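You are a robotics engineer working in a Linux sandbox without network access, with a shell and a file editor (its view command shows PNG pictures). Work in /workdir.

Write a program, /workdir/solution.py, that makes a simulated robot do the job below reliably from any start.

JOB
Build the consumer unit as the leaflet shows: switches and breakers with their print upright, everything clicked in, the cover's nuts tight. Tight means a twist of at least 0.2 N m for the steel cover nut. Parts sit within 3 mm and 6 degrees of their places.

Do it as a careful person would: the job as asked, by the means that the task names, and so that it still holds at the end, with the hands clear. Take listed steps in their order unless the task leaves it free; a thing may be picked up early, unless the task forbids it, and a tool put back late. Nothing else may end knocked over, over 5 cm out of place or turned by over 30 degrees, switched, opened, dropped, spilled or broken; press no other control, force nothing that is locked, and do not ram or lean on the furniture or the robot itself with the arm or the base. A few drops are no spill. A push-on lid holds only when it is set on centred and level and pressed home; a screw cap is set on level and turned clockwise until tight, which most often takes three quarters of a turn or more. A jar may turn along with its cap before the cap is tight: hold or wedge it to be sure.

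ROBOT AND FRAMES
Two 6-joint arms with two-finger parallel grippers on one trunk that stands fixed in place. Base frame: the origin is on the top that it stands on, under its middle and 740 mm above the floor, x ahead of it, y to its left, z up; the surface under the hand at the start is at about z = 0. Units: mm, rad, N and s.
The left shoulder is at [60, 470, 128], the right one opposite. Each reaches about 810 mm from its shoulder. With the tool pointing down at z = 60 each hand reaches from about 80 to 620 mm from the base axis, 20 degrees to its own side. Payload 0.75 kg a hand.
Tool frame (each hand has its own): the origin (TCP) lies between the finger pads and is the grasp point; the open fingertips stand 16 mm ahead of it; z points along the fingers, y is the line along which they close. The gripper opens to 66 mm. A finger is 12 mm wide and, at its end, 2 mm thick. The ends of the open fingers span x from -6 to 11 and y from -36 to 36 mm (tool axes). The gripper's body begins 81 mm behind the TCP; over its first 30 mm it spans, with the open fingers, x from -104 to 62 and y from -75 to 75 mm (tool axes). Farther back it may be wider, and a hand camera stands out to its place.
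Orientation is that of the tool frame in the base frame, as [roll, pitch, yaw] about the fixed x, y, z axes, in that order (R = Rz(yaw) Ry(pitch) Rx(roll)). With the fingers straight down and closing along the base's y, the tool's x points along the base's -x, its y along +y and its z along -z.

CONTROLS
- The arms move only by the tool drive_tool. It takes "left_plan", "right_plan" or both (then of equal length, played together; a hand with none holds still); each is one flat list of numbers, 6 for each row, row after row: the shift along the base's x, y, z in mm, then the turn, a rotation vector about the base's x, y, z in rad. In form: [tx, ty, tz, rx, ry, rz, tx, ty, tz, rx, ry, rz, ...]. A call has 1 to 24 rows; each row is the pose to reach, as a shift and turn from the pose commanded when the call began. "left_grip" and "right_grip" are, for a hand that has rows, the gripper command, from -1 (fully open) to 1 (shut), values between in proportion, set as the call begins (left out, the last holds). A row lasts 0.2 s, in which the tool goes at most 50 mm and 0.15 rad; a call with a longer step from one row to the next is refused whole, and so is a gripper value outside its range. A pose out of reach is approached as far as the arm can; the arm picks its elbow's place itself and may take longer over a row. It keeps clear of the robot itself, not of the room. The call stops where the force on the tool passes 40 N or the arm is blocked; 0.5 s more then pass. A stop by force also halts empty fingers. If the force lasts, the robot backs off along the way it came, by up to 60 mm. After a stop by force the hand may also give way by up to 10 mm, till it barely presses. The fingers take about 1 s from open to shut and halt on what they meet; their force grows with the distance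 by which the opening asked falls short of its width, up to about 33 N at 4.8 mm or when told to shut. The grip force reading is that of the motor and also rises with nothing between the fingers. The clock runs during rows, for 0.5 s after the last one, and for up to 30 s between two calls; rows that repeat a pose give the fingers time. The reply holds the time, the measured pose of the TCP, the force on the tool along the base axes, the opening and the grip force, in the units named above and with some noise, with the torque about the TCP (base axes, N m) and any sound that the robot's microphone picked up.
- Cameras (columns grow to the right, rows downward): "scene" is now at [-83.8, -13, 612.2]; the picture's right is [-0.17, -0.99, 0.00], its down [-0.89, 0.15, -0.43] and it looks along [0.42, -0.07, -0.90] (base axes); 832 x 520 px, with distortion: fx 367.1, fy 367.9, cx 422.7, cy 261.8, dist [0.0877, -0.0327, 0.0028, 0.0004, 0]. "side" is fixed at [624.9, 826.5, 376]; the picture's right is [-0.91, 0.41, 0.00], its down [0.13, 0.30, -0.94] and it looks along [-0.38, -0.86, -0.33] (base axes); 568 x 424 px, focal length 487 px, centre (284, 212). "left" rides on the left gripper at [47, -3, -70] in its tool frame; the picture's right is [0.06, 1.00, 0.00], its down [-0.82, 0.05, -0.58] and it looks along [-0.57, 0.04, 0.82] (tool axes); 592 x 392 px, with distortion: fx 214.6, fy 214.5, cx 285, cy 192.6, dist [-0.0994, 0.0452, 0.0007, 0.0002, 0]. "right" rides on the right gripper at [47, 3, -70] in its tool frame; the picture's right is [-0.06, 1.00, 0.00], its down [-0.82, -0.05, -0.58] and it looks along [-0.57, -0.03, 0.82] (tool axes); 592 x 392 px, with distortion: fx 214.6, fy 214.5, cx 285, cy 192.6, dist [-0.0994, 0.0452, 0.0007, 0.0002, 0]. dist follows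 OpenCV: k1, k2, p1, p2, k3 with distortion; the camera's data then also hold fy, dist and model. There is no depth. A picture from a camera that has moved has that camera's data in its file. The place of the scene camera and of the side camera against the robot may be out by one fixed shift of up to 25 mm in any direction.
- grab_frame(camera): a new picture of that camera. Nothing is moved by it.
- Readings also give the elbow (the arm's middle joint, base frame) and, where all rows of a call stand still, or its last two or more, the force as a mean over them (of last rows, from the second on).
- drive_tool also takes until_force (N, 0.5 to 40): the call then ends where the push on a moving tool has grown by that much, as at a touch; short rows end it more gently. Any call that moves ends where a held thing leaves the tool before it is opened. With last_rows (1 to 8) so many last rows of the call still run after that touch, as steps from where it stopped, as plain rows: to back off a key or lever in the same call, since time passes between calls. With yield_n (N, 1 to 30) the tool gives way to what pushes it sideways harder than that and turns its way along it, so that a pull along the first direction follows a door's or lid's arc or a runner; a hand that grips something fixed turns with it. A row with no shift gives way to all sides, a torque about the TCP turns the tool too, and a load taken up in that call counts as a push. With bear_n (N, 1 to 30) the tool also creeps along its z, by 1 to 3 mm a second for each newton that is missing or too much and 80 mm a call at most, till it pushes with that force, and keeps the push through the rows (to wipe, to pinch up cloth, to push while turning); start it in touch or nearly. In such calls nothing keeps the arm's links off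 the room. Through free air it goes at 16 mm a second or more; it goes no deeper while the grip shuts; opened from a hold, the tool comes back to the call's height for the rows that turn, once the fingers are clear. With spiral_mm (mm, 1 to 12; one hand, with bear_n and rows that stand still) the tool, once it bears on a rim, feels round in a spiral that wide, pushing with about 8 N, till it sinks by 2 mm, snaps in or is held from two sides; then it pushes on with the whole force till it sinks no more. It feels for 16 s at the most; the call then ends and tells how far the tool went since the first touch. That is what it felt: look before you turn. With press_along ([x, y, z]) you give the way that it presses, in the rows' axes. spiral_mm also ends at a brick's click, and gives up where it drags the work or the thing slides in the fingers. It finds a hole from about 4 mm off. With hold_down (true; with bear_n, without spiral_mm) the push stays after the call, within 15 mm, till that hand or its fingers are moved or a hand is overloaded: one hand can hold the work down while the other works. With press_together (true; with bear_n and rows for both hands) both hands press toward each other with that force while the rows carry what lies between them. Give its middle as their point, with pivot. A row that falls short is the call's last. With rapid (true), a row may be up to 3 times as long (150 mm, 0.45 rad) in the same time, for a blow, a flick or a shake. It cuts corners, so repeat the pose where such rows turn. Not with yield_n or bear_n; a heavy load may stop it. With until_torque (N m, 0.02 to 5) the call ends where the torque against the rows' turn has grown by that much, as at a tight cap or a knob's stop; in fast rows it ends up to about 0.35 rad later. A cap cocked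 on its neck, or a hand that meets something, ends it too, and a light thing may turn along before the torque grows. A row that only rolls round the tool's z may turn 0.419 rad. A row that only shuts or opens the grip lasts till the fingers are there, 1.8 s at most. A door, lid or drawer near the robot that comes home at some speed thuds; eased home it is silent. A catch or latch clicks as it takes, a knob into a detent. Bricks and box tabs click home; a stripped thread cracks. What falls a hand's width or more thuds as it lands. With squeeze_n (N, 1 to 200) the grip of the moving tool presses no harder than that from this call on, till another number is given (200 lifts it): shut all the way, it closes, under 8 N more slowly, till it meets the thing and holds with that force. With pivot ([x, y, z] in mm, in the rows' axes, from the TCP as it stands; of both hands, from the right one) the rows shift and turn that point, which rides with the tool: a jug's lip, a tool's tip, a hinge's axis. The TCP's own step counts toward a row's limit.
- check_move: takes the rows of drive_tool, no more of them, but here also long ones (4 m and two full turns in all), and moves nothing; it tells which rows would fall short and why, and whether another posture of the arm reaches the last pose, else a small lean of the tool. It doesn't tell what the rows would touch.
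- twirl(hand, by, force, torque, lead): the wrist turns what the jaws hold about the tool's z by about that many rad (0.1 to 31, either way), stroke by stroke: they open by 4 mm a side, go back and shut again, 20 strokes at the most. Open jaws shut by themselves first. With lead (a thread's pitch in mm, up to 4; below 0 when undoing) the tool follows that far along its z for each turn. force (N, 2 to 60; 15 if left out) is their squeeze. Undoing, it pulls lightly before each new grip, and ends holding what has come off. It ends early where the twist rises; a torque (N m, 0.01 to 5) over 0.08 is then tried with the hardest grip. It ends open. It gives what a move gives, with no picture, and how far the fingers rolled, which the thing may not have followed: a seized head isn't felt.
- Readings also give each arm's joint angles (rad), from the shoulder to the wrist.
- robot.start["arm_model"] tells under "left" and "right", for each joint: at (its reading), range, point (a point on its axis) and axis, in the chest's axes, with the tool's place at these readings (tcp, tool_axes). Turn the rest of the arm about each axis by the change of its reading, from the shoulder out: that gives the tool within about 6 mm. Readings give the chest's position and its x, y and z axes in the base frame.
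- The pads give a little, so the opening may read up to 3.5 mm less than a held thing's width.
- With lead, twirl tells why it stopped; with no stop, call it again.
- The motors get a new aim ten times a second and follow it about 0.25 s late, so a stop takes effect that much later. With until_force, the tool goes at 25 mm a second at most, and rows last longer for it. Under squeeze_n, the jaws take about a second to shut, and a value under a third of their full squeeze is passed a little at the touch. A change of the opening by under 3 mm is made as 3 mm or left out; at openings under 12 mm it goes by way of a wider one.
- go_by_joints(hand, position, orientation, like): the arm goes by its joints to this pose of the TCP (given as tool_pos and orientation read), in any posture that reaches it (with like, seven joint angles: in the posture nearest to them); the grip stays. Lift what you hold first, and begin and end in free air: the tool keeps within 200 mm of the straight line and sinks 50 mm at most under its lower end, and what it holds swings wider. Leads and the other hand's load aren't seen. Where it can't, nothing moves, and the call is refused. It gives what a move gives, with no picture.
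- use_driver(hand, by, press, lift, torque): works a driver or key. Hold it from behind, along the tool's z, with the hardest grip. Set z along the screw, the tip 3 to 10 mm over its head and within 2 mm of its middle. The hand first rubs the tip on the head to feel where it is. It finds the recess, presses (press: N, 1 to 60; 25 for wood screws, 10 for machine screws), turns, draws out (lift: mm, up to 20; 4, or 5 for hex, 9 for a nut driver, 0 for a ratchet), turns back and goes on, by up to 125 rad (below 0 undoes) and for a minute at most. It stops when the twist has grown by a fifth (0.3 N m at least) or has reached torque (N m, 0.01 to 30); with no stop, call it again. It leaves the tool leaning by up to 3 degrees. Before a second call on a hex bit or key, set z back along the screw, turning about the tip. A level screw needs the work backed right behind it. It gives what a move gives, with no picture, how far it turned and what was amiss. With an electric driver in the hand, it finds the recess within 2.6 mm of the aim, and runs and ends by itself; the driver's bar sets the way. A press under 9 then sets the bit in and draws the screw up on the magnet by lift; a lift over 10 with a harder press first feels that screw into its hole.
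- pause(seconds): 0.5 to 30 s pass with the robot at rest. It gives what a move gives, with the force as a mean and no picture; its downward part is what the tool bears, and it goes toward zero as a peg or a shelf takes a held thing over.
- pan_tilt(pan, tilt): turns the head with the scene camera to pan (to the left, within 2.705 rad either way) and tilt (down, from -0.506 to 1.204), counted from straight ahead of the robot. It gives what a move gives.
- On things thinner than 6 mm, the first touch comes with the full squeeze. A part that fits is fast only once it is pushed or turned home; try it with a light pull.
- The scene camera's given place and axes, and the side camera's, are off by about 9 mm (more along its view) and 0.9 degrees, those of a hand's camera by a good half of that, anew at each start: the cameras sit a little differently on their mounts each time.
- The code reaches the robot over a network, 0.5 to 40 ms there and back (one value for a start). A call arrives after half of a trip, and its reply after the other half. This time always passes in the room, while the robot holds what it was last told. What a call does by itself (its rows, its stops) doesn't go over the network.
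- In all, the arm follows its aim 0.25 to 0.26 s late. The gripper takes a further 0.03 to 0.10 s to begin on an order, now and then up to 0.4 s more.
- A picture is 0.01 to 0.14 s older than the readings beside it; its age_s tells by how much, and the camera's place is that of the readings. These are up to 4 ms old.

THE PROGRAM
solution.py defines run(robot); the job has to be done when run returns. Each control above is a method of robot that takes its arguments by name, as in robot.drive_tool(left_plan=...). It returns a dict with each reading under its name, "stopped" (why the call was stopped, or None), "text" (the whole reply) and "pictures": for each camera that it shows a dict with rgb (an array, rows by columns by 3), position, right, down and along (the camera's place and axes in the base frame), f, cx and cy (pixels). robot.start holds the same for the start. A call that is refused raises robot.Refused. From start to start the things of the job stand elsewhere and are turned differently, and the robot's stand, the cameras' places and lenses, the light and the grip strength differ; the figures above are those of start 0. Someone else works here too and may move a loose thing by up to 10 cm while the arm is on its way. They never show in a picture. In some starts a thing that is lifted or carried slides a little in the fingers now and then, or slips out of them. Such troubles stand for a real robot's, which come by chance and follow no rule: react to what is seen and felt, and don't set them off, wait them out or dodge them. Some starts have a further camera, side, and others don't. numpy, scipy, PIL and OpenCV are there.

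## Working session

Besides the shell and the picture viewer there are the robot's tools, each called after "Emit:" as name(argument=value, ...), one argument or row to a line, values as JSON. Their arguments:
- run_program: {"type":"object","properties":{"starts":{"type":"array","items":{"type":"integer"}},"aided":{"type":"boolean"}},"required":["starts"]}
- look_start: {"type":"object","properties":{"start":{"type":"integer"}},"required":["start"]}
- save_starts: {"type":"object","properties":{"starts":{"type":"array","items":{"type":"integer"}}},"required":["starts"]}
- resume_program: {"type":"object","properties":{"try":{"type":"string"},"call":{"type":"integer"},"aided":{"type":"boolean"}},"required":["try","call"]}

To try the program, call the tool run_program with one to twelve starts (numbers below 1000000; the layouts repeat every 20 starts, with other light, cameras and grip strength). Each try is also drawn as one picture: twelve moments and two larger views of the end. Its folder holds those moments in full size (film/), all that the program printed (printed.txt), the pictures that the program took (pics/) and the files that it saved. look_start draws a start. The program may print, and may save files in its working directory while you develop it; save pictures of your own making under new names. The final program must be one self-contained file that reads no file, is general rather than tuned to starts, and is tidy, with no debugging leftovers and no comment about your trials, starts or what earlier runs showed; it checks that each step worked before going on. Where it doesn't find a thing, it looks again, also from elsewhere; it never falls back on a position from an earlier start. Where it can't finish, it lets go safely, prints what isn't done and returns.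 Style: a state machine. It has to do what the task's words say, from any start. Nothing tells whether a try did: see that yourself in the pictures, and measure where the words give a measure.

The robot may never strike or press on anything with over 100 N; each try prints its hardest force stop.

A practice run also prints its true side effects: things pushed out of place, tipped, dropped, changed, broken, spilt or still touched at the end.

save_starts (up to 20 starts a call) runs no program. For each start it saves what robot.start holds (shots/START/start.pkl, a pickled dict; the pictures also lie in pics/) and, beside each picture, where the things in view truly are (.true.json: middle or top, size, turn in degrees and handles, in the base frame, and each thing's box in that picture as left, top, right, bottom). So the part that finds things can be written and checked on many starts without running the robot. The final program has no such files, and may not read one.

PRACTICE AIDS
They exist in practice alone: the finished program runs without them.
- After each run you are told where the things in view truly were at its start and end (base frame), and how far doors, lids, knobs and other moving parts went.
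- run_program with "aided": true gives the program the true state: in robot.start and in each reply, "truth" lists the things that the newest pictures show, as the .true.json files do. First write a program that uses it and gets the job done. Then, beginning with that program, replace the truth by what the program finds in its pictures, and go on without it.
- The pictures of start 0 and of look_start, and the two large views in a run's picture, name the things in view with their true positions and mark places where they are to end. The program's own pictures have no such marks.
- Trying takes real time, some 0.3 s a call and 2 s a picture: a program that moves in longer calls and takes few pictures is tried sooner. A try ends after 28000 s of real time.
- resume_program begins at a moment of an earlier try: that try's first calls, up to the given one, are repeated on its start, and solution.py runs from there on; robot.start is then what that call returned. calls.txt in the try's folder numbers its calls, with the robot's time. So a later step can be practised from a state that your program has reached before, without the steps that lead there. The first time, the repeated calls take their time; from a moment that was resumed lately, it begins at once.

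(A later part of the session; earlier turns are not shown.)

View /workdir/tmp/a.png

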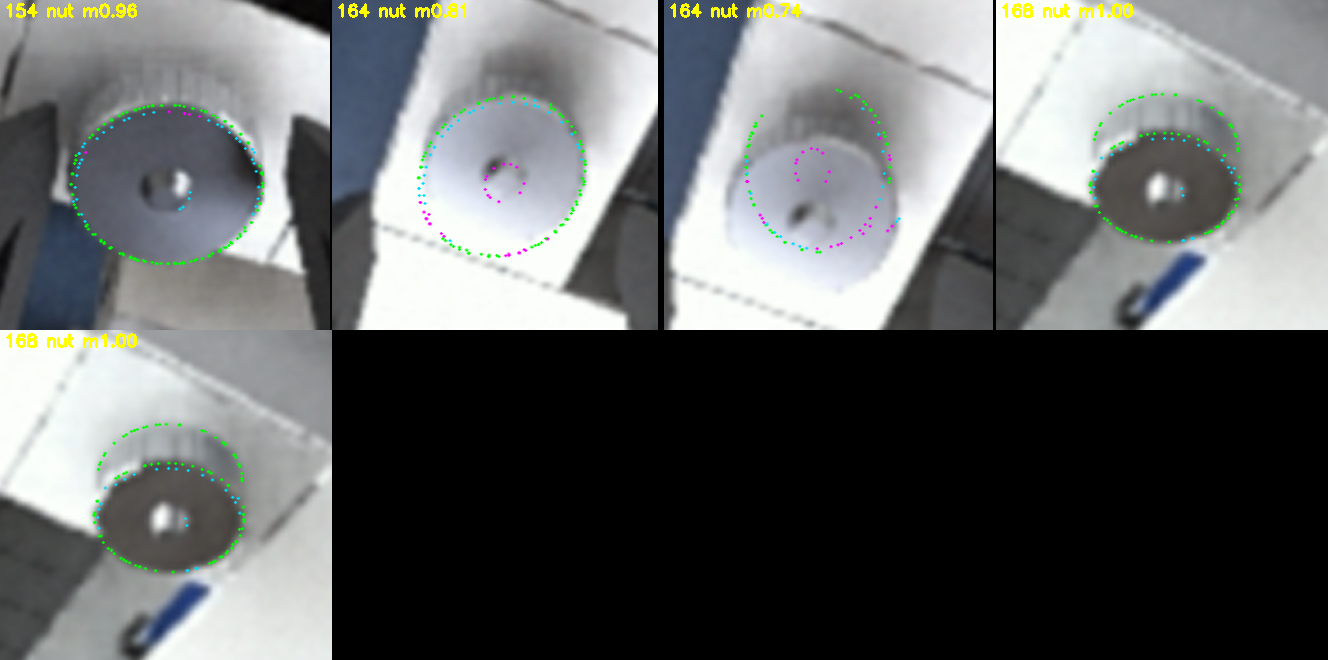

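```bash
cd /workdir; wc -l src/*.py; cat src/j_job.py
```

```text
   127 src/a_geometry.py
   159 src/b_solids.py
    73 src/c0_arm.py
    69 src/c1_gripper.py
    90 src/c2_parts.py
   139 src/c3_kinds.py
   347 src/d_vision.py
   108 src/e_belief.py
   358 src/f_view.py
   138 src/g_room.py
   163 src/h_plan.py
   337 src/i_arm.py
   473 src/j_job.py
  2581 total


# ---------------------------------------------------------------- the job

HEAD_AIMS = ((0.0, 1.0), (0.3, 0.95), (-0.3, 0.95))
SWEEP = np.array([(x, y, 0) for y in (0, 230, -230, 420, -420) for x in (380, 200, 550)])
PRESSES = (20, 28, 35, 46)
STROKE, NUT_OPENING, TIGHT = 2.78, 32.5, 0.42
PATIENCE = 110


class Job:
    """The state machine: each state is a method that does one thing and returns the next state.

    spent counts the states that the step at hand has gone through.
    """

    def __init__(self, robot):
        self.scene = Scene()
        self.rig = Rig(robot, self.scene)
        self.part = self.in_the_way = self.move = None
        self.seating = False
        self.last_seen = TABLE.mean(0)
        self.spent = collections.Counter()

    def run(self):
        state = self.prepare
        while state:
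            self.spent[state.__name__] += 1
            if self.spent.total() > PATIENCE or self.spent['prepare'] > 6 or self.spent['search'] > 6:
                state = self.give_up
            try:
                state = state()
            except (Setback, np.linalg.LinAlgError) as setback:
                print(f'Setback: {setback}')
                state = self.recover

    @property
    def wanted(self):
        return self.scene.steps[0][0]

    @property
    def holder(self):
        return next((arm for arm in self.rig.arms if arm.held), None)

    @property
    def clicked(self):
        """Whether the part is at its seat and was heard to click in."""
        return self.seating and self.part.kind.entry.clicks and self.rig.heard_click

    # Finding things

    def prepare(self):
        """Clears the head's view, and finds the mat, the base and the parts in it."""
        scene = self.scene
        for arm in self.rig.arms:
            arm.jump(arm.home)
        view = self.rig.overview(HEAD_AIMS[(self.spent['prepare'] - 1) % len(HEAD_AIMS)])
        if not scene.bench and (sighting := view.find_bench()):
            scene.bench = view.adopt(sighting)
        if not scene.bench or not (sighting := next(view.find([BASE], TABLE.mean(0), 620), None)):
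            return self.prepare
        scene.base = view.adopt(sighting)
        view.take_stock(TABLE.mean(0), 620, False)
        return self.choose

    def calibrate(self):
        """Lets a hand find its fingers and the base, which ties its camera and its arm to the rest."""
        arm, base = next(arm for arm in self.rig.arms if not arm.calibrated), self.scene.base
        for distance in (190, 150, 220):
            self.rig.aim_at(base.middle - 30 * UP, distance, [arm])
            if self.rig.look(arm).track(base):
                arm.calibrated = True
                return self.choose
        raise Setback(f'the {arm.side} hand does not see the base')

    def survey(self):
        """Looks from the head for what has been moved, or is still missing."""
        scene = self.scene
        if self.spent['recover'] > 1:
            self.rig.park()
        view = self.rig.overview()
        for thing in scene.things:
            if not thing.parent and (view.surface(thing).match < 0.7 or thing is scene.base and self.spent['recover']):
                view.follow_up(thing)
        view.take_stock(TABLE.mean(0), 620, True)
        return self.plan if self.holder else self.choose

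    def choose(self):
        """Takes a part for the next step, leaving its like to the last seat of that kind; else one that may be it."""
        scene = self.scene
        if not all(arm.calibrated for arm in self.rig.arms):
            return self.calibrate
        self.in_the_way = None
        parts = [part for part in scene.parts if part.kind is self.wanted] or [
            part for part in scene.parts if part.kind in FAMILY[self.wanted] and not part.vantages
            and (scene.missing(part.kind) < 0 or self.spent['search'] > 1)]
        if all(part.misses > 1 + self.spent['search'] for part in parts):
            return self.search
        seats = [scene.base.pose @ seat for kind, seat in scene.steps if kind is self.wanted]
        self.part = min(parts, key=lambda part: (not self.is_in(part), part.misses // 2,
                                                 part.middle @ (seats[-1] - seats[0])[:3, 3]))
        return self.inspect

    def search(self):
        """Looks for a missing part, in turn from the head and with the hands all over the table."""
        kind, scene, rig = self.wanted, self.scene, self.rig
        if self.spent['search'] % 2:
            rig.park()
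            rig.overview().take_stock(TABLE.mean(0), 620, True)
            return self.choose
        seat, missing = scene.base.pose @ scene.steps[0][1], scene.missing(kind)
        view = rig.look(rig.aim_at(seat[:3, 3], 130, rig.arms))
        view.follow_up(scene.base)
        sighting = Sighting(view, kind, shifted(seat, 3 * UP), spread(5, 10), view.placed(), tries=3)
        if sighting.good and sighting.fit.match > 0.8:
            scene.parts.append(view.adopt(sighting))
        for spot in [np.append(self.last_seen[:2], 0), *sorted(SWEEP, key=lambda spot: norm(spot[:2] - self.last_seen[:2]))]:
            if scene.missing(kind) < missing:
                break
            rig.look(rig.aim_at(spot, 160, rig.arms)).take_stock(spot, 170, True)
        return self.choose

    def inspect(self):
        """Has a close look at the part and at what stands round it, and more looks if that leaves doubt."""
        part, scene = self.part, self.scene
        arm = self.rig.aim_at(part.middle, 65 + 0.7 * part.kind.shape.radius, self.rig.arms,
                              functools.partial(scene.blindness, part))
        view, eye = self.rig.look(arm), arm.camera.pose[:3, 3]
        part.vantages.append(eye)
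        if not view.find_again(part, 20) and not view.find_again(part, 130):
            if len(part.vantages) % 2:
                return self.inspect
            self.lose(part)
            return self.choose
        for other in scene.things:
            if other is not part and norm(other.middle - part.middle) < 70 + other.kind.shape.radius:
                view.follow_up(other)
        if part.untold(eye) > 0.12 and len(part.vantages) < 3:
            return self.inspect
        return self.plan

    def lose(self, part):
        self.last_seen = part.middle
        self.scene.parts.remove(part)

    # Moving a part

    def next_move(self, seat):
        setbacks = self.spent['recover'] + self.part.misses // 2
        for least in (1.0, -1.5):
            if move := Planner(self.scene, self.rig.arms, self.part, seat, least, setbacks).next_move():
                return move
        return None

    def plan(self):
        """Finds the next move toward the seat; for a wrong part in the hand, or one in the way, toward a free spot."""
        part = self.part
        if part.kind is not self.wanted and not self.holder and part is not self.in_the_way:
            return self.choose
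        self.move = self.next_move(self.scene.steps[0][1] if part.kind is self.wanted else None)
        if self.move:
            return getattr(self, self.move.action)
        if self.holder or part is self.in_the_way:
            raise Setback(f'no way was found to move the {part.kind.name}')
        return self.make_room

    def make_room(self):
        """Turns to one of the nearest neighbours of a part that can't be gripped."""
        beads = apply(self.part.pose, self.part.kind.beads)
        gaps = {other: other.kind.shape.distance(apply(inverse(other.pose), beads)).min()
                for other in self.scene.parts if other is not self.part}
        near = sorted((other for other in gaps if gaps[other] < 50), key=gaps.get)
        if not near or self.spent['make_room'] % 3 == 1:
            raise Setback(f'no way was found to move the {self.part.kind.name}')
        self.part = self.in_the_way = near[self.spent['make_room'] // 3 % len(near)]
        return self.inspect

    def pick(self):
        (_, arm, grip, station, _), part, rig = self.move, self.part, self.rig
        part.local = station.at
        rig.travel(arm, station.empty.path[-1])
        part.misses += 1
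        if not self.spot(arm):
            return self.inspect
        station = Station(rig.room(arm, part), arm.side, part.kind, part.pose, grip, station.least - 1)
        if np.isinf(station.cost):
            return self.plan
        self.grasp(arm, grip, station.opening)
        if self.is_in(part) and np.isfinite(grip.seating):
            self.move, self.seating = self.move._replace(station=station), True
            return self.regrip if part.kind is NUT else self.press
        arm.follow(np.vstack([arm.q, station.laden.path[1:]]), 12)
        self.watch(arm)
        return self.plan

    def spot(self, arm):
        """Measures the part from a hand, with the base if it is in there, and tells whether it showed."""
        view = self.rig.look(arm)
        if self.scene.over_base(self.part.kind, self.part.pose):
            self.scene.base.loosen(spread((1, 1, 0), (0, 0, 0.4)))
            view.track(self.scene.base, NUDGE)
        return view.track(self.part, spread(4, 8) if self.part.parent else NUDGE)

    def grasp(self, arm, grip, opening):
        """Brings the open fingers round the part, under the camera's eye, and shuts them."""
        part, tool = self.part, grip.tool
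        before = shifted(tool, -(reach_in(part.kind, tool) + 4) * tool[:3, 2])
        arm.jaws(opening)
        arm.glide([part.pose @ before])
        if not self.rig.look(arm).track(part, NUDGE):
            raise Setback(f'the {part.kind.name} is not where it was')
        arm.align(arm.tool, part.pose @ before, sizes((2.5, 1.5, 4), 2.5), 3)
        arm.glide([part.pose @ shifted(tool, -3 * tool[:3, 2])])
        self.rig.look(arm).track(part, NUDGE)
        arm.align(arm.tool, part.pose @ tool, sizes((1.0, 1.2, 1.3), 1.5))
        arm.jaws(0)
        if not -4.5 < arm.opening - grip.width < 3:
            raise Setback(f'the fingers shut to {arm.opening} mm on the {part.kind.name}')
        held = inverse(arm.tool.pose) @ part.pose
        held = pose(rot_between(held[:3, :3] @ tool[:3, 1], Y)) @ shifted(held, -Y * apply(held, tool[:3, 3])[1])
        self.rig.other(arm).held = None
        part.put(held, spread((1.5, 0.5, 1.5), (1.5, 4, 1.5)), arm.tool)
        arm.held, arm.grip, part.misses = part, grip, 0

    def watch(self, arm):
        """Checks that the part is still in the fingers, measures how it sits there, and returns the view."""
        part, view = arm.held, self.rig.look(arm)
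        about_tips = lever(part.local[:3, 3] - TIP)
        part.loosen(about_tips @ spread((0.5, 0.1, 0.5), (0.3, 1.5, 0.3)) @ about_tips.T)
        if arm.emptied:
            raise Setback(f'the {part.kind.name} has left the fingers')
        seen = any(view.track(part, about_tips @ spread((5, 0.5, 5), (3, swing, 3)) @ about_tips.T) for swing in (10, 30))
        part.misses = 0 if seen else part.misses + 1
        return view

    def let_go(self, arm, opening):
        """Opens the fingers and draws them off the part."""
        part = self.part
        arm.held = None
        arm.jaws(opening)
        way = Exit(self.rig.room(arm, part), arm.side, part.kind, part.pose, arm.tool.pose, arm.opening, False)
        if way.path is None:
            arm.glide([shifted(arm.tool.pose, -40 * arm.tool.pose[:3, 2])])
        else:
            arm.follow(way.path, 12)

    def set_down(self):
        (_, arm, _, station, _), part, at = self.move, self.part, self.move.station.at
        self.rig.travel(arm, station.laden.path[-1])
        self.watch(arm)
        if self.has_slid():
            return self.plan
        arm.glide([shifted(at, 6 * UP) @ inverse(part.local)])
        arm.align(part, shifted(at, 6 * UP), sizes((5, 5, 3), (1.5, 1.5, 180)), 3)
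        if arm.lower(part, shifted(at, -2 * UP)) > 7:
            raise Setback(f'the {part.kind.name} does not come down')
        part.put(*self.scene.laid(part.kind, at[:3, :3], part.middle, 3, 4))
        self.in_the_way = None
        self.let_go(arm, station.opening)
        return self.plan if self.rig.look(arm).track(part, NUDGE) else self.inspect

    def has_slid(self):
        """Whether the part sits so differently in the fingers that the planned move no longer holds."""
        return (np.abs(difference(inverse(self.part.local), self.move.grip.tool)) > sizes(4, 6)).any()

    def hand_over(self):
        giver, (_, taker, grip, _, _), part, rig = self.move.arm, self.move.taker, self.part, self.rig
        rig.travel(giver, joints_for(giver.side, self.move.station.tool))
        self.watch(giver)
        station = Station(rig.room(taker, part), taker.side, part.kind, part.pose, grip, 1.0, lifts=False)
        if np.isinf(station.cost):
            raise Setback(f'the {taker.side} hand has no room to take the {part.kind.name}')
        rig.travel(taker, station.empty.path[-1])
        if not rig.look(taker).track(part):
            raise Setback(f'the {taker.side} hand does not see the {part.kind.name}')
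        self.grasp(taker, grip, station.opening)
        self.let_go(giver, giver.grip.width + 12)
        self.watch(taker)
        return self.plan

    # Building it in

    def seat_of(self, part):
        """The pose in the base, among those that look the same, at which a part would be seated."""
        seats, local = self.scene.steps[0][1] @ part.kind.same, inverse(self.scene.base.pose) @ part.pose
        return seats[(seats[:, :3, :3] * local[:3, :3]).sum((1, 2)).argmax()]

    def off_seat(self, part):
        """The step from its seat to where a part is, in the base's axes."""
        step = difference(inverse(self.scene.base.pose) @ part.pose, self.seat_of(part))
        return step * (1, 1, 1, 1, 1, not part.kind.round)

    def is_in(self, part):
        """Whether a part is inside what guides it to its seat."""
        step, limits = self.off_seat(part), sizes((4, 4, 99), 7) * (2 if part.kind.round else 1)
        return part.kind is self.wanted and step[2] < part.kind.entry.inside and (np.abs(step) < limits).all()

    def over_seat(self, offset):
        """The held part's pose at an offset from its seat."""
        return self.scene.base.pose @ shifted(self.seat_of(self.part), offset + X * self.part.kind.entry.aside)

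    def find_seat(self, arm):
        """Measures the held part and the base in one picture, and returns the view."""
        base, view = self.scene.base, self.watch(arm)
        base.loosen(spread((0.3, 0.3, 0), (0, 0, 0.1)))
        if not view.track(base, NUDGE):
            raise Setback('the base is not where it was')
        if self.part.misses > 1:
            arm.grip = arm.grip._replace(seating=np.inf)
        if self.part.misses:
            raise Setback(f'the {self.part.kind.name} is not made out in the fingers')
        return view

    def seat(self):
        """Brings the part over its seat, making sure once more that it is the right one and the right way round."""
        arm, part = self.move.arm, self.part
        self.rig.travel(arm, self.move.station.laden.path[-1])
        view = self.find_seat(arm)
        if part.kind.flips:
            known = view.sight(part)
            best = view.best_way_round(view.sight(part, in_doubt=True), part)
            if best.good and best.merit > known.merit + 0.15 * abs(known.merit):
                part.kind, part.local = best.kind, inverse(arm.tool.pose) @ best.pose
                arm.grip = arm.grip._replace(tool=inverse(part.local))
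                return self.plan
        if self.has_slid():
            return self.plan
        aside, low = 6 * X * (part.kind in MODULES), part.kind.entry.meets + 6
        heights = (max(self.off_seat(part)[2] - 10, low + 5), low)
        arm.glide([self.over_seat(aside + height * UP) @ inverse(part.local) for height in heights])
        self.seating, self.rig.heard_click = True, False
        return self.insert

    def insert(self):
        """Lines the part up just above what guides it in and lowers it; each new attempt aims a little differently."""
        arm, part, attempt = self.move.arm, self.part, self.spent['insert'] - 1
        entry, stray = part.kind.entry, rot_z(2.4 * attempt) @ Y * min(attempt, 1)
        for _ in range(3):
            self.find_seat(arm)
            before = arm.linkage.q
            arm.align(part, self.over_seat(stray + (entry.meets + 3) * UP), entry.tolerance)
            if norm(arm.linkage.q - before) < 0.02:
                break
        if entry.meets < 10 or arm.lower(part, self.over_seat(stray + (entry.meets - 6) * UP)) < 4:
            arm.lower(part, self.over_seat(stray - 2.5 * UP))
        if self.clicked:
            return self.press
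        self.find_seat(arm)
        if not self.is_in(part):
            return self.lift
        return self.regrip if part.kind is NUT else self.press

    def lift(self):
        """Lifts a part that did not go in, to try again; every third time it is gripped anew."""
        arm, part = self.move.arm, self.part
        arm.glide([shifted(arm.tool.pose, (part.kind.entry.meets + 4 - min(self.off_seat(part)[2], 4)) * UP)], 5, False)
        if self.spent['lift'] % 3 and np.isfinite(arm.actual_grip().seating):
            return self.insert
        arm.grip = arm.grip._replace(seating=np.inf)
        raise Setback(f'the {part.kind.name} does not go into its seat')

    def press(self):
        """Presses the part home, harder and harder till it clicks or gives way to the side.

        One that should click and doesn't is in turn left there to be gripped anew, and lifted out.
        """
        arm, part = self.move.arm, self.part
        start, force = self.off_seat(part), 0
        for wanted in PRESSES if part.kind.entry.clicks else PRESSES[:1]:
            force += np.clip(wanted - arm.force[2], 0, 16) if force else wanted
            if self.clicked or arm.bear(force) or norm((self.off_seat(part) - start)[:2]) > 3:
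                break
        arm.bear(2)
        return self.release if self.clicked or self.spent['press'] % 2 or not part.kind.entry.clicks else self.lift

    def regrip(self):
        """Leaves the nut on its stud, turns the wrist back, and takes the nut anew, square and well down."""
        arm, part = self.move.arm, self.part
        arm.bear(0)
        arm.held = None
        part.put(shifted(self.seat_of(part), self.off_seat(part)[2] * UP), spread((0.4, 0.4, 1.2), 1), self.scene.base)
        arm.jaws(NUT_OPENING)
        self.square_up(arm, sizes((2, 2, 3), (3, 3, 180)))
        arm.roll(-STROKE)
        if not (self.spot(arm) and self.is_in(part)):
            raise Setback('the nut is not seen on its stud')
        self.square_up(arm, sizes((1, 1, 1.3), (1.5, 1.5, 180)))
        arm.jaws(0)
        return self.tighten

    def square_up(self, arm, tolerance):
        """Centres the open fingers on the stud, at the nut's height."""
        nut = self.scene.base.pose @ shifted(self.seat_of(self.part), self.off_seat(self.part)[2] * UP)
        tools = nut @ NUT.same @ NUT.grips[0].tool
        arm.align(arm.tool, tools[(tools[:, :3, 0] @ arm.tool.pose[:3, 0]).argmax()], tolerance, 4)

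    def tighten(self):
        """Gives the nut a stroke, a slow one if it is nearly down; the wrist's torque tells when it is tight."""
        arm, pace = self.move.arm, 0.4 if self.off_seat(self.part)[2] > 3 else 0.12
        arm.bear(3.5)
        for angle in (0, STROKE):
            if (arm.roll(angle, pace, until_torque=0.2) or arm.twist > 0.3) and arm.wring(TIGHT):
                return self.release
            if arm.emptied:
                raise Setback('the fingers have slipped off the nut')
        self.part.local = shifted(self.part.local, -STROKE / pi * UP)
        return self.regrip

    def release(self):
        part, seat = self.part, self.seat_of(self.part)
        part.put(seat, spread(2, 3), self.scene.base)
        self.let_go(self.move.arm, NUT_OPENING if part.kind is NUT else self.move.station.opening)
        return self.check

    def check(self):
        """Ticks the step off if the part has clicked in or, being one that doesn't click, is seen in its seat."""
        part, scene = self.part, self.scene
        seen = self.spot(self.move.arm) and (np.abs(self.off_seat(part)) < sizes((3, 3, 3.5), 6)).all()
        if not (self.clicked if part.kind.entry.clicks else seen):
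            raise Setback(f'the {part.kind.name} is not home')
        scene.build_in(part)
        self.spent.clear()
        self.part, self.seating, self.rig.heard_click = None, False, False
        for part in scene.parts:
            part.vantages.clear()
        return self.survey if scene.steps else self.finish

    # When things go wrong, and at the end

    def recover(self):
        """Gets the hands clear, so that the step can be taken up again from what is seen."""
        if not self.scene.base:
            return self.prepare
        if self.clicked:
            return self.release if self.holder else self.check
        if self.part and self.part.parent is self.scene.base:
            self.part.put(self.part.pose, spread(3, 3))
        if arm := self.holder:
            arm.jaws(0)
            if arm.emptied:
                arm.held = None
                self.lose(self.part)
        for arm in sorted(self.rig.arms, key=lambda arm: bool(arm.held)):
            self.rig.withdraw(arm)
        self.seating = False
        return self.survey

    def give_up(self):
        """Sets down what a hand holds, and tells what is not done."""
        for _ in range(3):
            with contextlib.suppress(Setback):
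                if self.holder:
                    self.rig.withdraw(self.holder)
                    self.move = self.next_move(None)
                    if self.move:
                        getattr(self, self.move.action)()
        with contextlib.suppress(Setback):
            if arm := self.holder:
                arm.lower(arm.held, arm.held.kind.resting(arm.held.pose[:3, :3], arm.held.middle, 0))
                self.let_go(arm, OPEN)
        print('Not done:', ', '.join(kind.name for kind, _ in self.scene.steps))
        return self.finish()

    def finish(self):
        with contextlib.suppress(Setback):
            if self.scene.base:
                self.rig.park()
        return None


def run(robot):
    Job(robot).run()
```

```bash
cd /workdir; cat src/i_arm.py
```

```text
# ---------------------------------------------------------------- driving the arms

STIFFNESS = np.array([43, 265, 227, 78, 37, 10.4])
RUB, RUB_PER_LOAD = np.array([4.5, 3.5, 2.5, 5, 3.7, 6.7]) / 1000, np.array([0, 1.5, 2.2, 0, 0, 0]) / 1000
AIM_NOISE = 0.0025
WOBBLE = spread(1.2, 0.35)
SUBSETS = np.array(list(itertools.product((0, 1), repeat=6)))


class Setback(Exception):
    """Something did not go as it should."""


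class Lag:
    """How far an arm's joints trail their aims, by their load and by friction; learnt as they move."""

    def __init__(self):
        self.gains = np.tile([0.0, 1.0, 1.0], (6, 1))
        self.doubt = np.tile(np.diag([0.002, 0.2, 0.3]) ** 2, (6, 1, 1))

    @staticmethod
    def terms(loads, way):
        return np.column_stack([np.ones(6), -0.75 * loads / STIFFNESS, (RUB + RUB_PER_LOAD * np.abs(loads)) * way])

    def at(self, loads, way):
        return (self.terms(loads, way) * self.gains).sum(1)

    def learn(self, loads, way, lag):
        terms, surprise = self.terms(loads, way), np.clip(lag - self.at(loads, way), -0.01, 0.01)
        for j in np.flatnonzero(np.abs(way) > 0.9):
            self.doubt[j] += np.diag([0.0003, 0.005, 0.02]) ** 2
            across = self.doubt[j] @ terms[j]
            gain = across / (terms[j] @ across + AIM_NOISE ** 2)
            self.gains[j] += gain * surprise[j]
            self.doubt[j] -= np.outer(gain, across)


class Arm:
    """An arm with its gripper and camera. Its joint angles q are those that give the tool's true pose.

    It is adrift after a stop, which leaves it unclear what it was last told.
    """

    def __init__(self, rig, side):
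        belief, start = rig.scene.belief, rig.robot.start
        self.rig, self.side, self.lag = rig, side, Lag()
        self.held = self.grip = self.commanded = None
        self.calibrated = self.shut = self.adrift = False
        self.linkage = Linkage(belief, side)
        self.wobble = Frame(belief, np.eye(4), WOBBLE, self.linkage)
        self.tool = Frame(belief, np.eye(4), spread(1.2, 0.35), self.wobble)
        self.read(start)
        mount = inverse(self.reading) @ camera_pose(start['pictures'][side])
        into = lever(np.zeros(3), mount[:3, :3])
        self.camera = Camera(belief, side, mount, into @ spread((5, 5, 9), 0.5) @ into.T, self.tool)
        self.home = joints_for(side, pose(pointing(0), SHOULDERS[side] * (5, 1, 1.8)))

    @property
    def q(self):
        return joints_for(self.side, self.tool.pose)

    @property
    def emptied(self):
        """Whether the fingers have shut farther than the grip on the part allows."""
        return self.opening < self.grip.width - 5

    def read(self, reply):
        self.opening, self.force = reply[f'{self.side}_gripper_width'], np.array(reply[f'{self.side}_force'])
        self.reading = pose(Rotation.from_euler('xyz', reply[f'{self.side}_orientation']).as_matrix(),
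                            reply[f'{self.side}_tool_pos'])
        self.twist = -self.reading[:3, 2] @ reply[f'{self.side}_ft_torque']
        q = joints_for(self.side, self.reading)
        moved = norm(q - self.linkage.q)
        self.linkage.read(q)
        if moved > 0.005:
            kept = math.exp(-moved / 2)
            self.wobble.local = blend(np.eye(4), self.wobble.local, kept)
            self.wobble.belief.fade(self.wobble, kept, WOBBLE * (1 - kept ** 2) + spread(0.15, 0.05))

    def beads(self):
        hand = hand_beads(round(self.opening))
        return np.vstack([hand, carried(self.held.kind, self.held.local)]) if self.held else hand

    def shapes(self):
        posture = self.linkage.posture
        return [(HAND_SHAPE, self.tool.pose), (fingers(self.opening), self.tool.pose),
                (FOREARM_SHAPE, pose(posture.forearm, posture.elbow)),
                (UPPER_ARM_SHAPE, pose(posture.upper_arm, posture.shoulder))]

    def actual_grip(self):
        """The grip as the part truly sits in the fingers; it won't do for seating if the part has slid far."""
        tool = inverse(self.held.local)
        slid = norm(apply(tool, TIP) - apply(self.grip.tool, TIP)) > 9 or tool[2, 2] > -0.62
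        return Grip(tool, self.grip.width, np.inf if slid else self.grip.seating)

    def send(self, poses, turn=0.145, **options):
        """Commands the tool's readings through poses, a row each, and tells why it stopped short if it did."""
        rows, last = [], self.commanded
        for T in poses:
            step = difference(T, last)
            count = math.ceil(max(norm(step[:3]) / 49, norm(step[3:]) / turn, 0.5))
            rows, last = rows + [nudged(last, step * (i + 1) / count) for i in range(count)], T
        while rows:
            plan = [difference(T, self.commanded) for T in rows[:24]]
            plan = list(itertools.takewhile(lambda row: norm(row[3:]) < 2.85, plan))
            reply = self.rig.call('drive_tool', **{f'{self.side}_plan': np.ravel(plan).tolist()}, **options)
            if reply['stopped']:
                self.commanded, self.adrift = Posture(self.side, self.resting_aim()).tool, True
                return reply['stopped']
            self.commanded, rows = rows[len(plan) - 1], rows[len(plan):]
        return None

    def resting_aim(self, way=0.0):
        """The aim that keeps the joints where they stand."""
        return self.linkage.q + self.lag.at(self.linkage.loads, way)

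    def moor(self):
        """Settles what the arm was last told, if a stop has left that unclear."""
        if self.adrift:
            with contextlib.suppress(Setback):
                self.jump(joints_for(self.side, self.commanded))

    def drive(self, readings, ways, free=True):
        """Drives the joints through readings, aiming past them by their lag."""
        self.moor()
        aims = [q + self.lag.at(Posture(self.side, q).loads(), way) for q, way in zip(readings, ways)]
        if stopped := self.send(Posture(self.side, aims + aims[-1:]).tool):
            raise Setback(f'the {self.side} arm stopped: {stopped}')
        if free and not self.adrift:
            if norm(difference(Posture(self.side, readings[-1]).tool, self.reading)[:3]) > 14:
                raise Setback(f'the {self.side} arm is held up')
            self.lag.learn(self.linkage.loads, ways[-1], aims[-1] - self.linkage.q)

    def readings_for(self, tools):
        q = joints_for(self.side, tools @ inverse(self.wobble.local @ self.tool.local))
        return q - [self.linkage.offsets(Posture(self.side, row).loads()) for row in q]

    def jump(self, q):
        """Goes straight to joint readings, which also settles what the arm was last told."""
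        T, sign = Posture(self.side, q).tool, -np.sign(SHOULDERS[self.side][1])
        self.rig.call('go_by_joints', hand=self.side, position=T[:3, 3].tolist(),
                      orientation=Rotation.from_matrix(T[:3, :3]).as_euler('xyz').tolist(),
                      like=np.insert(q * (sign, 1, 1, sign, 1, sign), 2, 0).tolist())
        self.commanded, self.adrift = T, False

    def follow(self, path, pace, free=True):
        """Follows joint angles at a pace in mm a row, given for each of them, easing in and out."""
        lengths = norm(np.diff(path, axis=0) * levers(self.side, path), axis=1)
        steps = np.array([difference(B, A) for A, B in itertools.pairwise(Posture(self.side, path).tool)])
        time = np.append(0, np.cumsum(1e-6 + np.max([lengths / np.broadcast_to(pace, len(path))[1:],
                                                     norm(steps[:, :3], axis=1) / 43, norm(steps[:, 3:], axis=1) / 0.13], 0)))
        shares = np.cumsum([0.5] + [1] * max(0, math.ceil(time[-1] - 1.12)) + [0.5, 0.12])
        rows = np.column_stack([np.interp(shares / shares[-1] * time[-1], time, q) for q in path.T])
        readings = self.readings_for(Posture(self.side, rows).tool)
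        steps = np.diff([self.linkage.q, *readings], axis=0)
        steps[-1] += steps[-2]
        self.drive(readings, np.clip(steps / 0.002, -1, 1), free)

    def glide(self, goals, pace=12, free=True):
        """Moves the tool along straight lines to one pose after another."""
        line = [self.tool.pose]
        for goal in goals:
            line += [blend(line[-1], goal, share) for share in np.linspace(0, 1, 9)[1:]]
        path = joints_for(self.side, np.array(line))
        if leeway(path).min() < -0.15:
            raise Setback(f'the {self.side} arm can not go there')
        self.follow(path, pace, free)

    def align(self, frame, goal, tolerance, tries=6):
        """Nudges a frame that rides on the tool to a pose, by the fewest joints that will do."""
        weights = lever(np.zeros(3), goal[:3, :3].T) / tolerance[:, None]
        for _ in range(tries):
            error = weights @ difference(goal, frame.pose)
            if np.abs(error).max() < 1:
                break
            slopes = weights @ self.linkage.posture.jacobian(frame.pose[:3, 3]) * SUBSETS[1:, None]
            steps = np.linalg.solve(slopes.transpose(0, 2, 1) @ slopes + 100 * np.eye(6), (error @ slopes)[..., None])
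            left = ((error - (slopes @ steps)[..., 0]) ** 2).sum(1) + (slopes ** 2).sum((1, 2)) * AIM_NOISE ** 2 / 2
            if left.min() > 0.75 * error @ error:
                break
            step = steps[left.argmin(), :, 0]
            self.drive([self.linkage.q + step], [np.sign(step)])
        return np.abs(weights @ difference(goal, frame.pose)).max()

    def lower(self, frame, goal):
        """Lowers a frame that rides on the tool to a pose till it rests on something, and tells how far short it is."""
        above = difference(frame.pose, goal)[2]
        for height in np.linspace(above, 0, math.ceil(above / 7) + 1)[1:]:
            for _ in range(2):
                self.glide([shifted(goal, height * UP) @ inverse(frame.local)], 4, False)
                if (above := difference(frame.pose, goal)[2]) < height + 4:
                    break
            else:
                break
        return above

    def bear(self, force):
        """Aims the joints, from where they stand, so that they push what the fingers hold down with a force."""
        self.moor()
        point = self.held.middle if self.held else apply(self.tool.pose, TIP * Z)
        torques = -force * self.linkage.posture.jacobian(point)[2] / 1000
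        aims = self.resting_aim(0.5 * np.tanh(torques / 0.3)) + torques / STIFFNESS
        return self.send([blend(self.commanded, Posture(self.side, aims).tool, share) for share in (0.5, 1, 1)])

    def roll(self, to, pace=0.4, **options):
        """Turns the wrist alone to an angle, and tells why it stopped short if it did."""
        start = joints_for(self.side, self.commanded)[5]
        angles = np.linspace(0, to - start, math.ceil(abs(to - start) / pace) + 1)[1:]
        return self.send([self.commanded @ pose(rot_z(angle)) for angle in angles], 0.41, **options)

    def wring(self, twist):
        """Turns the wrist on in small steps till its torque reads that much, and tells whether it came to that."""
        for _ in range(10):
            step = min((twist - self.twist) / STIFFNESS[5], 0.05) + 0.015
            self.roll(min(joints_for(self.side, self.commanded)[5] + step, 3.05))
            if self.twist > twist or self.emptied:
                break
        return self.twist > twist and not self.emptied

    def jaws(self, opening):
        self.shut = opening == 0
        self.send([self.commanded], **{f'{self.side}_grip': 1 - 2 * min(opening, OPEN) / OPEN})


class Rig:
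    """The robot's controls, with what they tell kept up to date."""

    def __init__(self, robot, scene):
        self.robot, self.scene, self.heard_click = robot, scene, False
        self.arms = [Arm(self, side) for side in SHOULDERS]
        self.head = Camera(scene.belief, 'scene', np.eye(4), spread(16, 1))

    def call(self, control, **arguments):
        try:
            reply = getattr(self.robot, control)(**arguments)
        except self.robot.Refused as refusal:
            raise Setback(f'{control} was refused: {refusal}')
        if control != 'grab_frame':
            for arm in self.arms:
                arm.read(reply)
        self.heard_click |= any(line.startswith('heard:') and ('snap' in line or 'click' in line)
                                for line in reply['text'].splitlines())
        return reply

    def other(self, arm):
        return self.arms[arm is self.arms[0]]

    def room(self, arm, without=None):
        """What an arm has to keep clear of."""
        other = self.other(arm)
        return Room.of(self.scene, without or arm.held).with_arm(Posture(other.side, other.q), other.opening)

    def travel(self, arm, goal):
        """Takes an arm to joint angles by a way that keeps clear, after the other arm has made room."""
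        other = self.other(arm)
        if not other.held and goal is not arm.home and norm(other.q - other.home) > 0.2:
            self.travel(other, other.home)
        room, beads = self.room(arm), arm.beads()
        corners = route(room, arm.side, arm.q, goal, beads)
        if corners is None:
            raise Setback(f'the {arm.side} arm finds no clear way')
        path = sampled(arm.side, corners, 14)
        arm.follow(path, np.clip(2 * room.clearance(*beads_at(arm.side, path, beads)) - 5, 12, 55))

    def park(self):
        for arm in self.arms:
            if norm(arm.q - arm.home) > 0.2:
                self.travel(arm, arm.home)

    def withdraw(self, arm):
        """Takes a hand away from whatever it is near: upward with its part, or backward without it if that sticks."""
        arm.moor()
        if arm.held and self.hemmed_in(arm):
            with contextlib.suppress(Setback):
                arm.glide([shifted(arm.tool.pose, 50 * UP)], 8, False)
            if arm.adrift:
                arm.held.put(arm.held.pose, spread(5, 5))
                arm.held = None
        if not arm.held:
            if arm.shut and arm.opening > 3:
                arm.jaws(arm.opening + 10)
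            for way in [-arm.tool.pose[:3, 2], UP] * self.hemmed_in(arm):
                with contextlib.suppress(Setback):
                    return arm.glide([shifted(arm.tool.pose, 50 * way)], 8, False)

    def hemmed_in(self, arm):
        return bool(self.room(arm).clearance(*beads_at(arm.side, arm.q[None], arm.beads()))[0] < 15)

    def aim_at(self, point, distance, arms, blindness=lambda eye: 0):
        """Points the handiest of these arms at a point, from a distance, and returns it."""
        tools = np.array([pose(R, point - R @ (-0.2 * distance, 0, distance)) for R in (
            pointing(facing, lean) for facing in np.arange(12) * pi / 6 for lean in (0, 0.3, 0.6, 0.9))])
        options = []
        for arm in arms:
            q = joints_for(arm.side, tools)
            costs = strain(arm.side, tools, MAT_TOP) + 0.15 * norm(q - arm.q, axis=1)
            options += [(cost + blindness((tool @ arm.camera.local)[:3, 3]), arm, goal)
                        for cost, tool, goal in zip(costs, tools, q) if np.isfinite(cost)]
        for _, arm, goal in sorted(options, key=lambda option: option[0]):
            if Room.of(self.scene, None).clearance(*beads_at(arm.side, goal[None], hand_beads(OPEN)))[0] > 22:
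                self.travel(arm, goal)
                if arm.opening < OPEN - 3:
                    arm.jaws(OPEN)
                return arm
        if distance > 300:
            raise Setback('no hand can look there')
        return self.aim_at(point, distance + 40, arms, blindness)

    def shoot(self, camera):
        return self.call('grab_frame', camera=camera.name)['pictures'][camera.name]

    def overview(self, aim=None):
        """A view from the head, after turning it to a pan and tilt if these are given."""
        if aim:
            self.call('pan_tilt', pan=aim[0], tilt=aim[1])
        shot, robot = self.shoot(self.head), [shape for arm in self.arms for shape in arm.shapes()]
        if aim:
            self.head.put(camera_pose(shot), spread(16, 1))
            view = View(self.scene, self.head, shot, robot)
            self.head.balance(view.picture.colours(view.over_table()))
        return View(self.scene, self.head, shot, robot)

    def look(self, arm):
        """A view from a hand; until it is calibrated, its fingers and its colour cast are found in it first."""
        shot, robot = self.shoot(arm.camera), self.other(arm).shapes()
        view = View(self.scene, arm.camera, shot, robot)
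        if not arm.calibrated:
            fit = find_fingers(view.picture, arm.opening, inverse(arm.camera.local))
            if fit.match > 0.6:
                view.take(arm.tool, fit)
            arm.camera.balance(view.picture.colours(view.over_table()))
            view = View(self.scene, arm.camera, shot, robot)
        into = inverse(arm.camera.local)
        view.picture.blank_out(view.picture.covered([apply(into, c) for c, _ in finger_solids(arm.opening)], 3))
        return view
```

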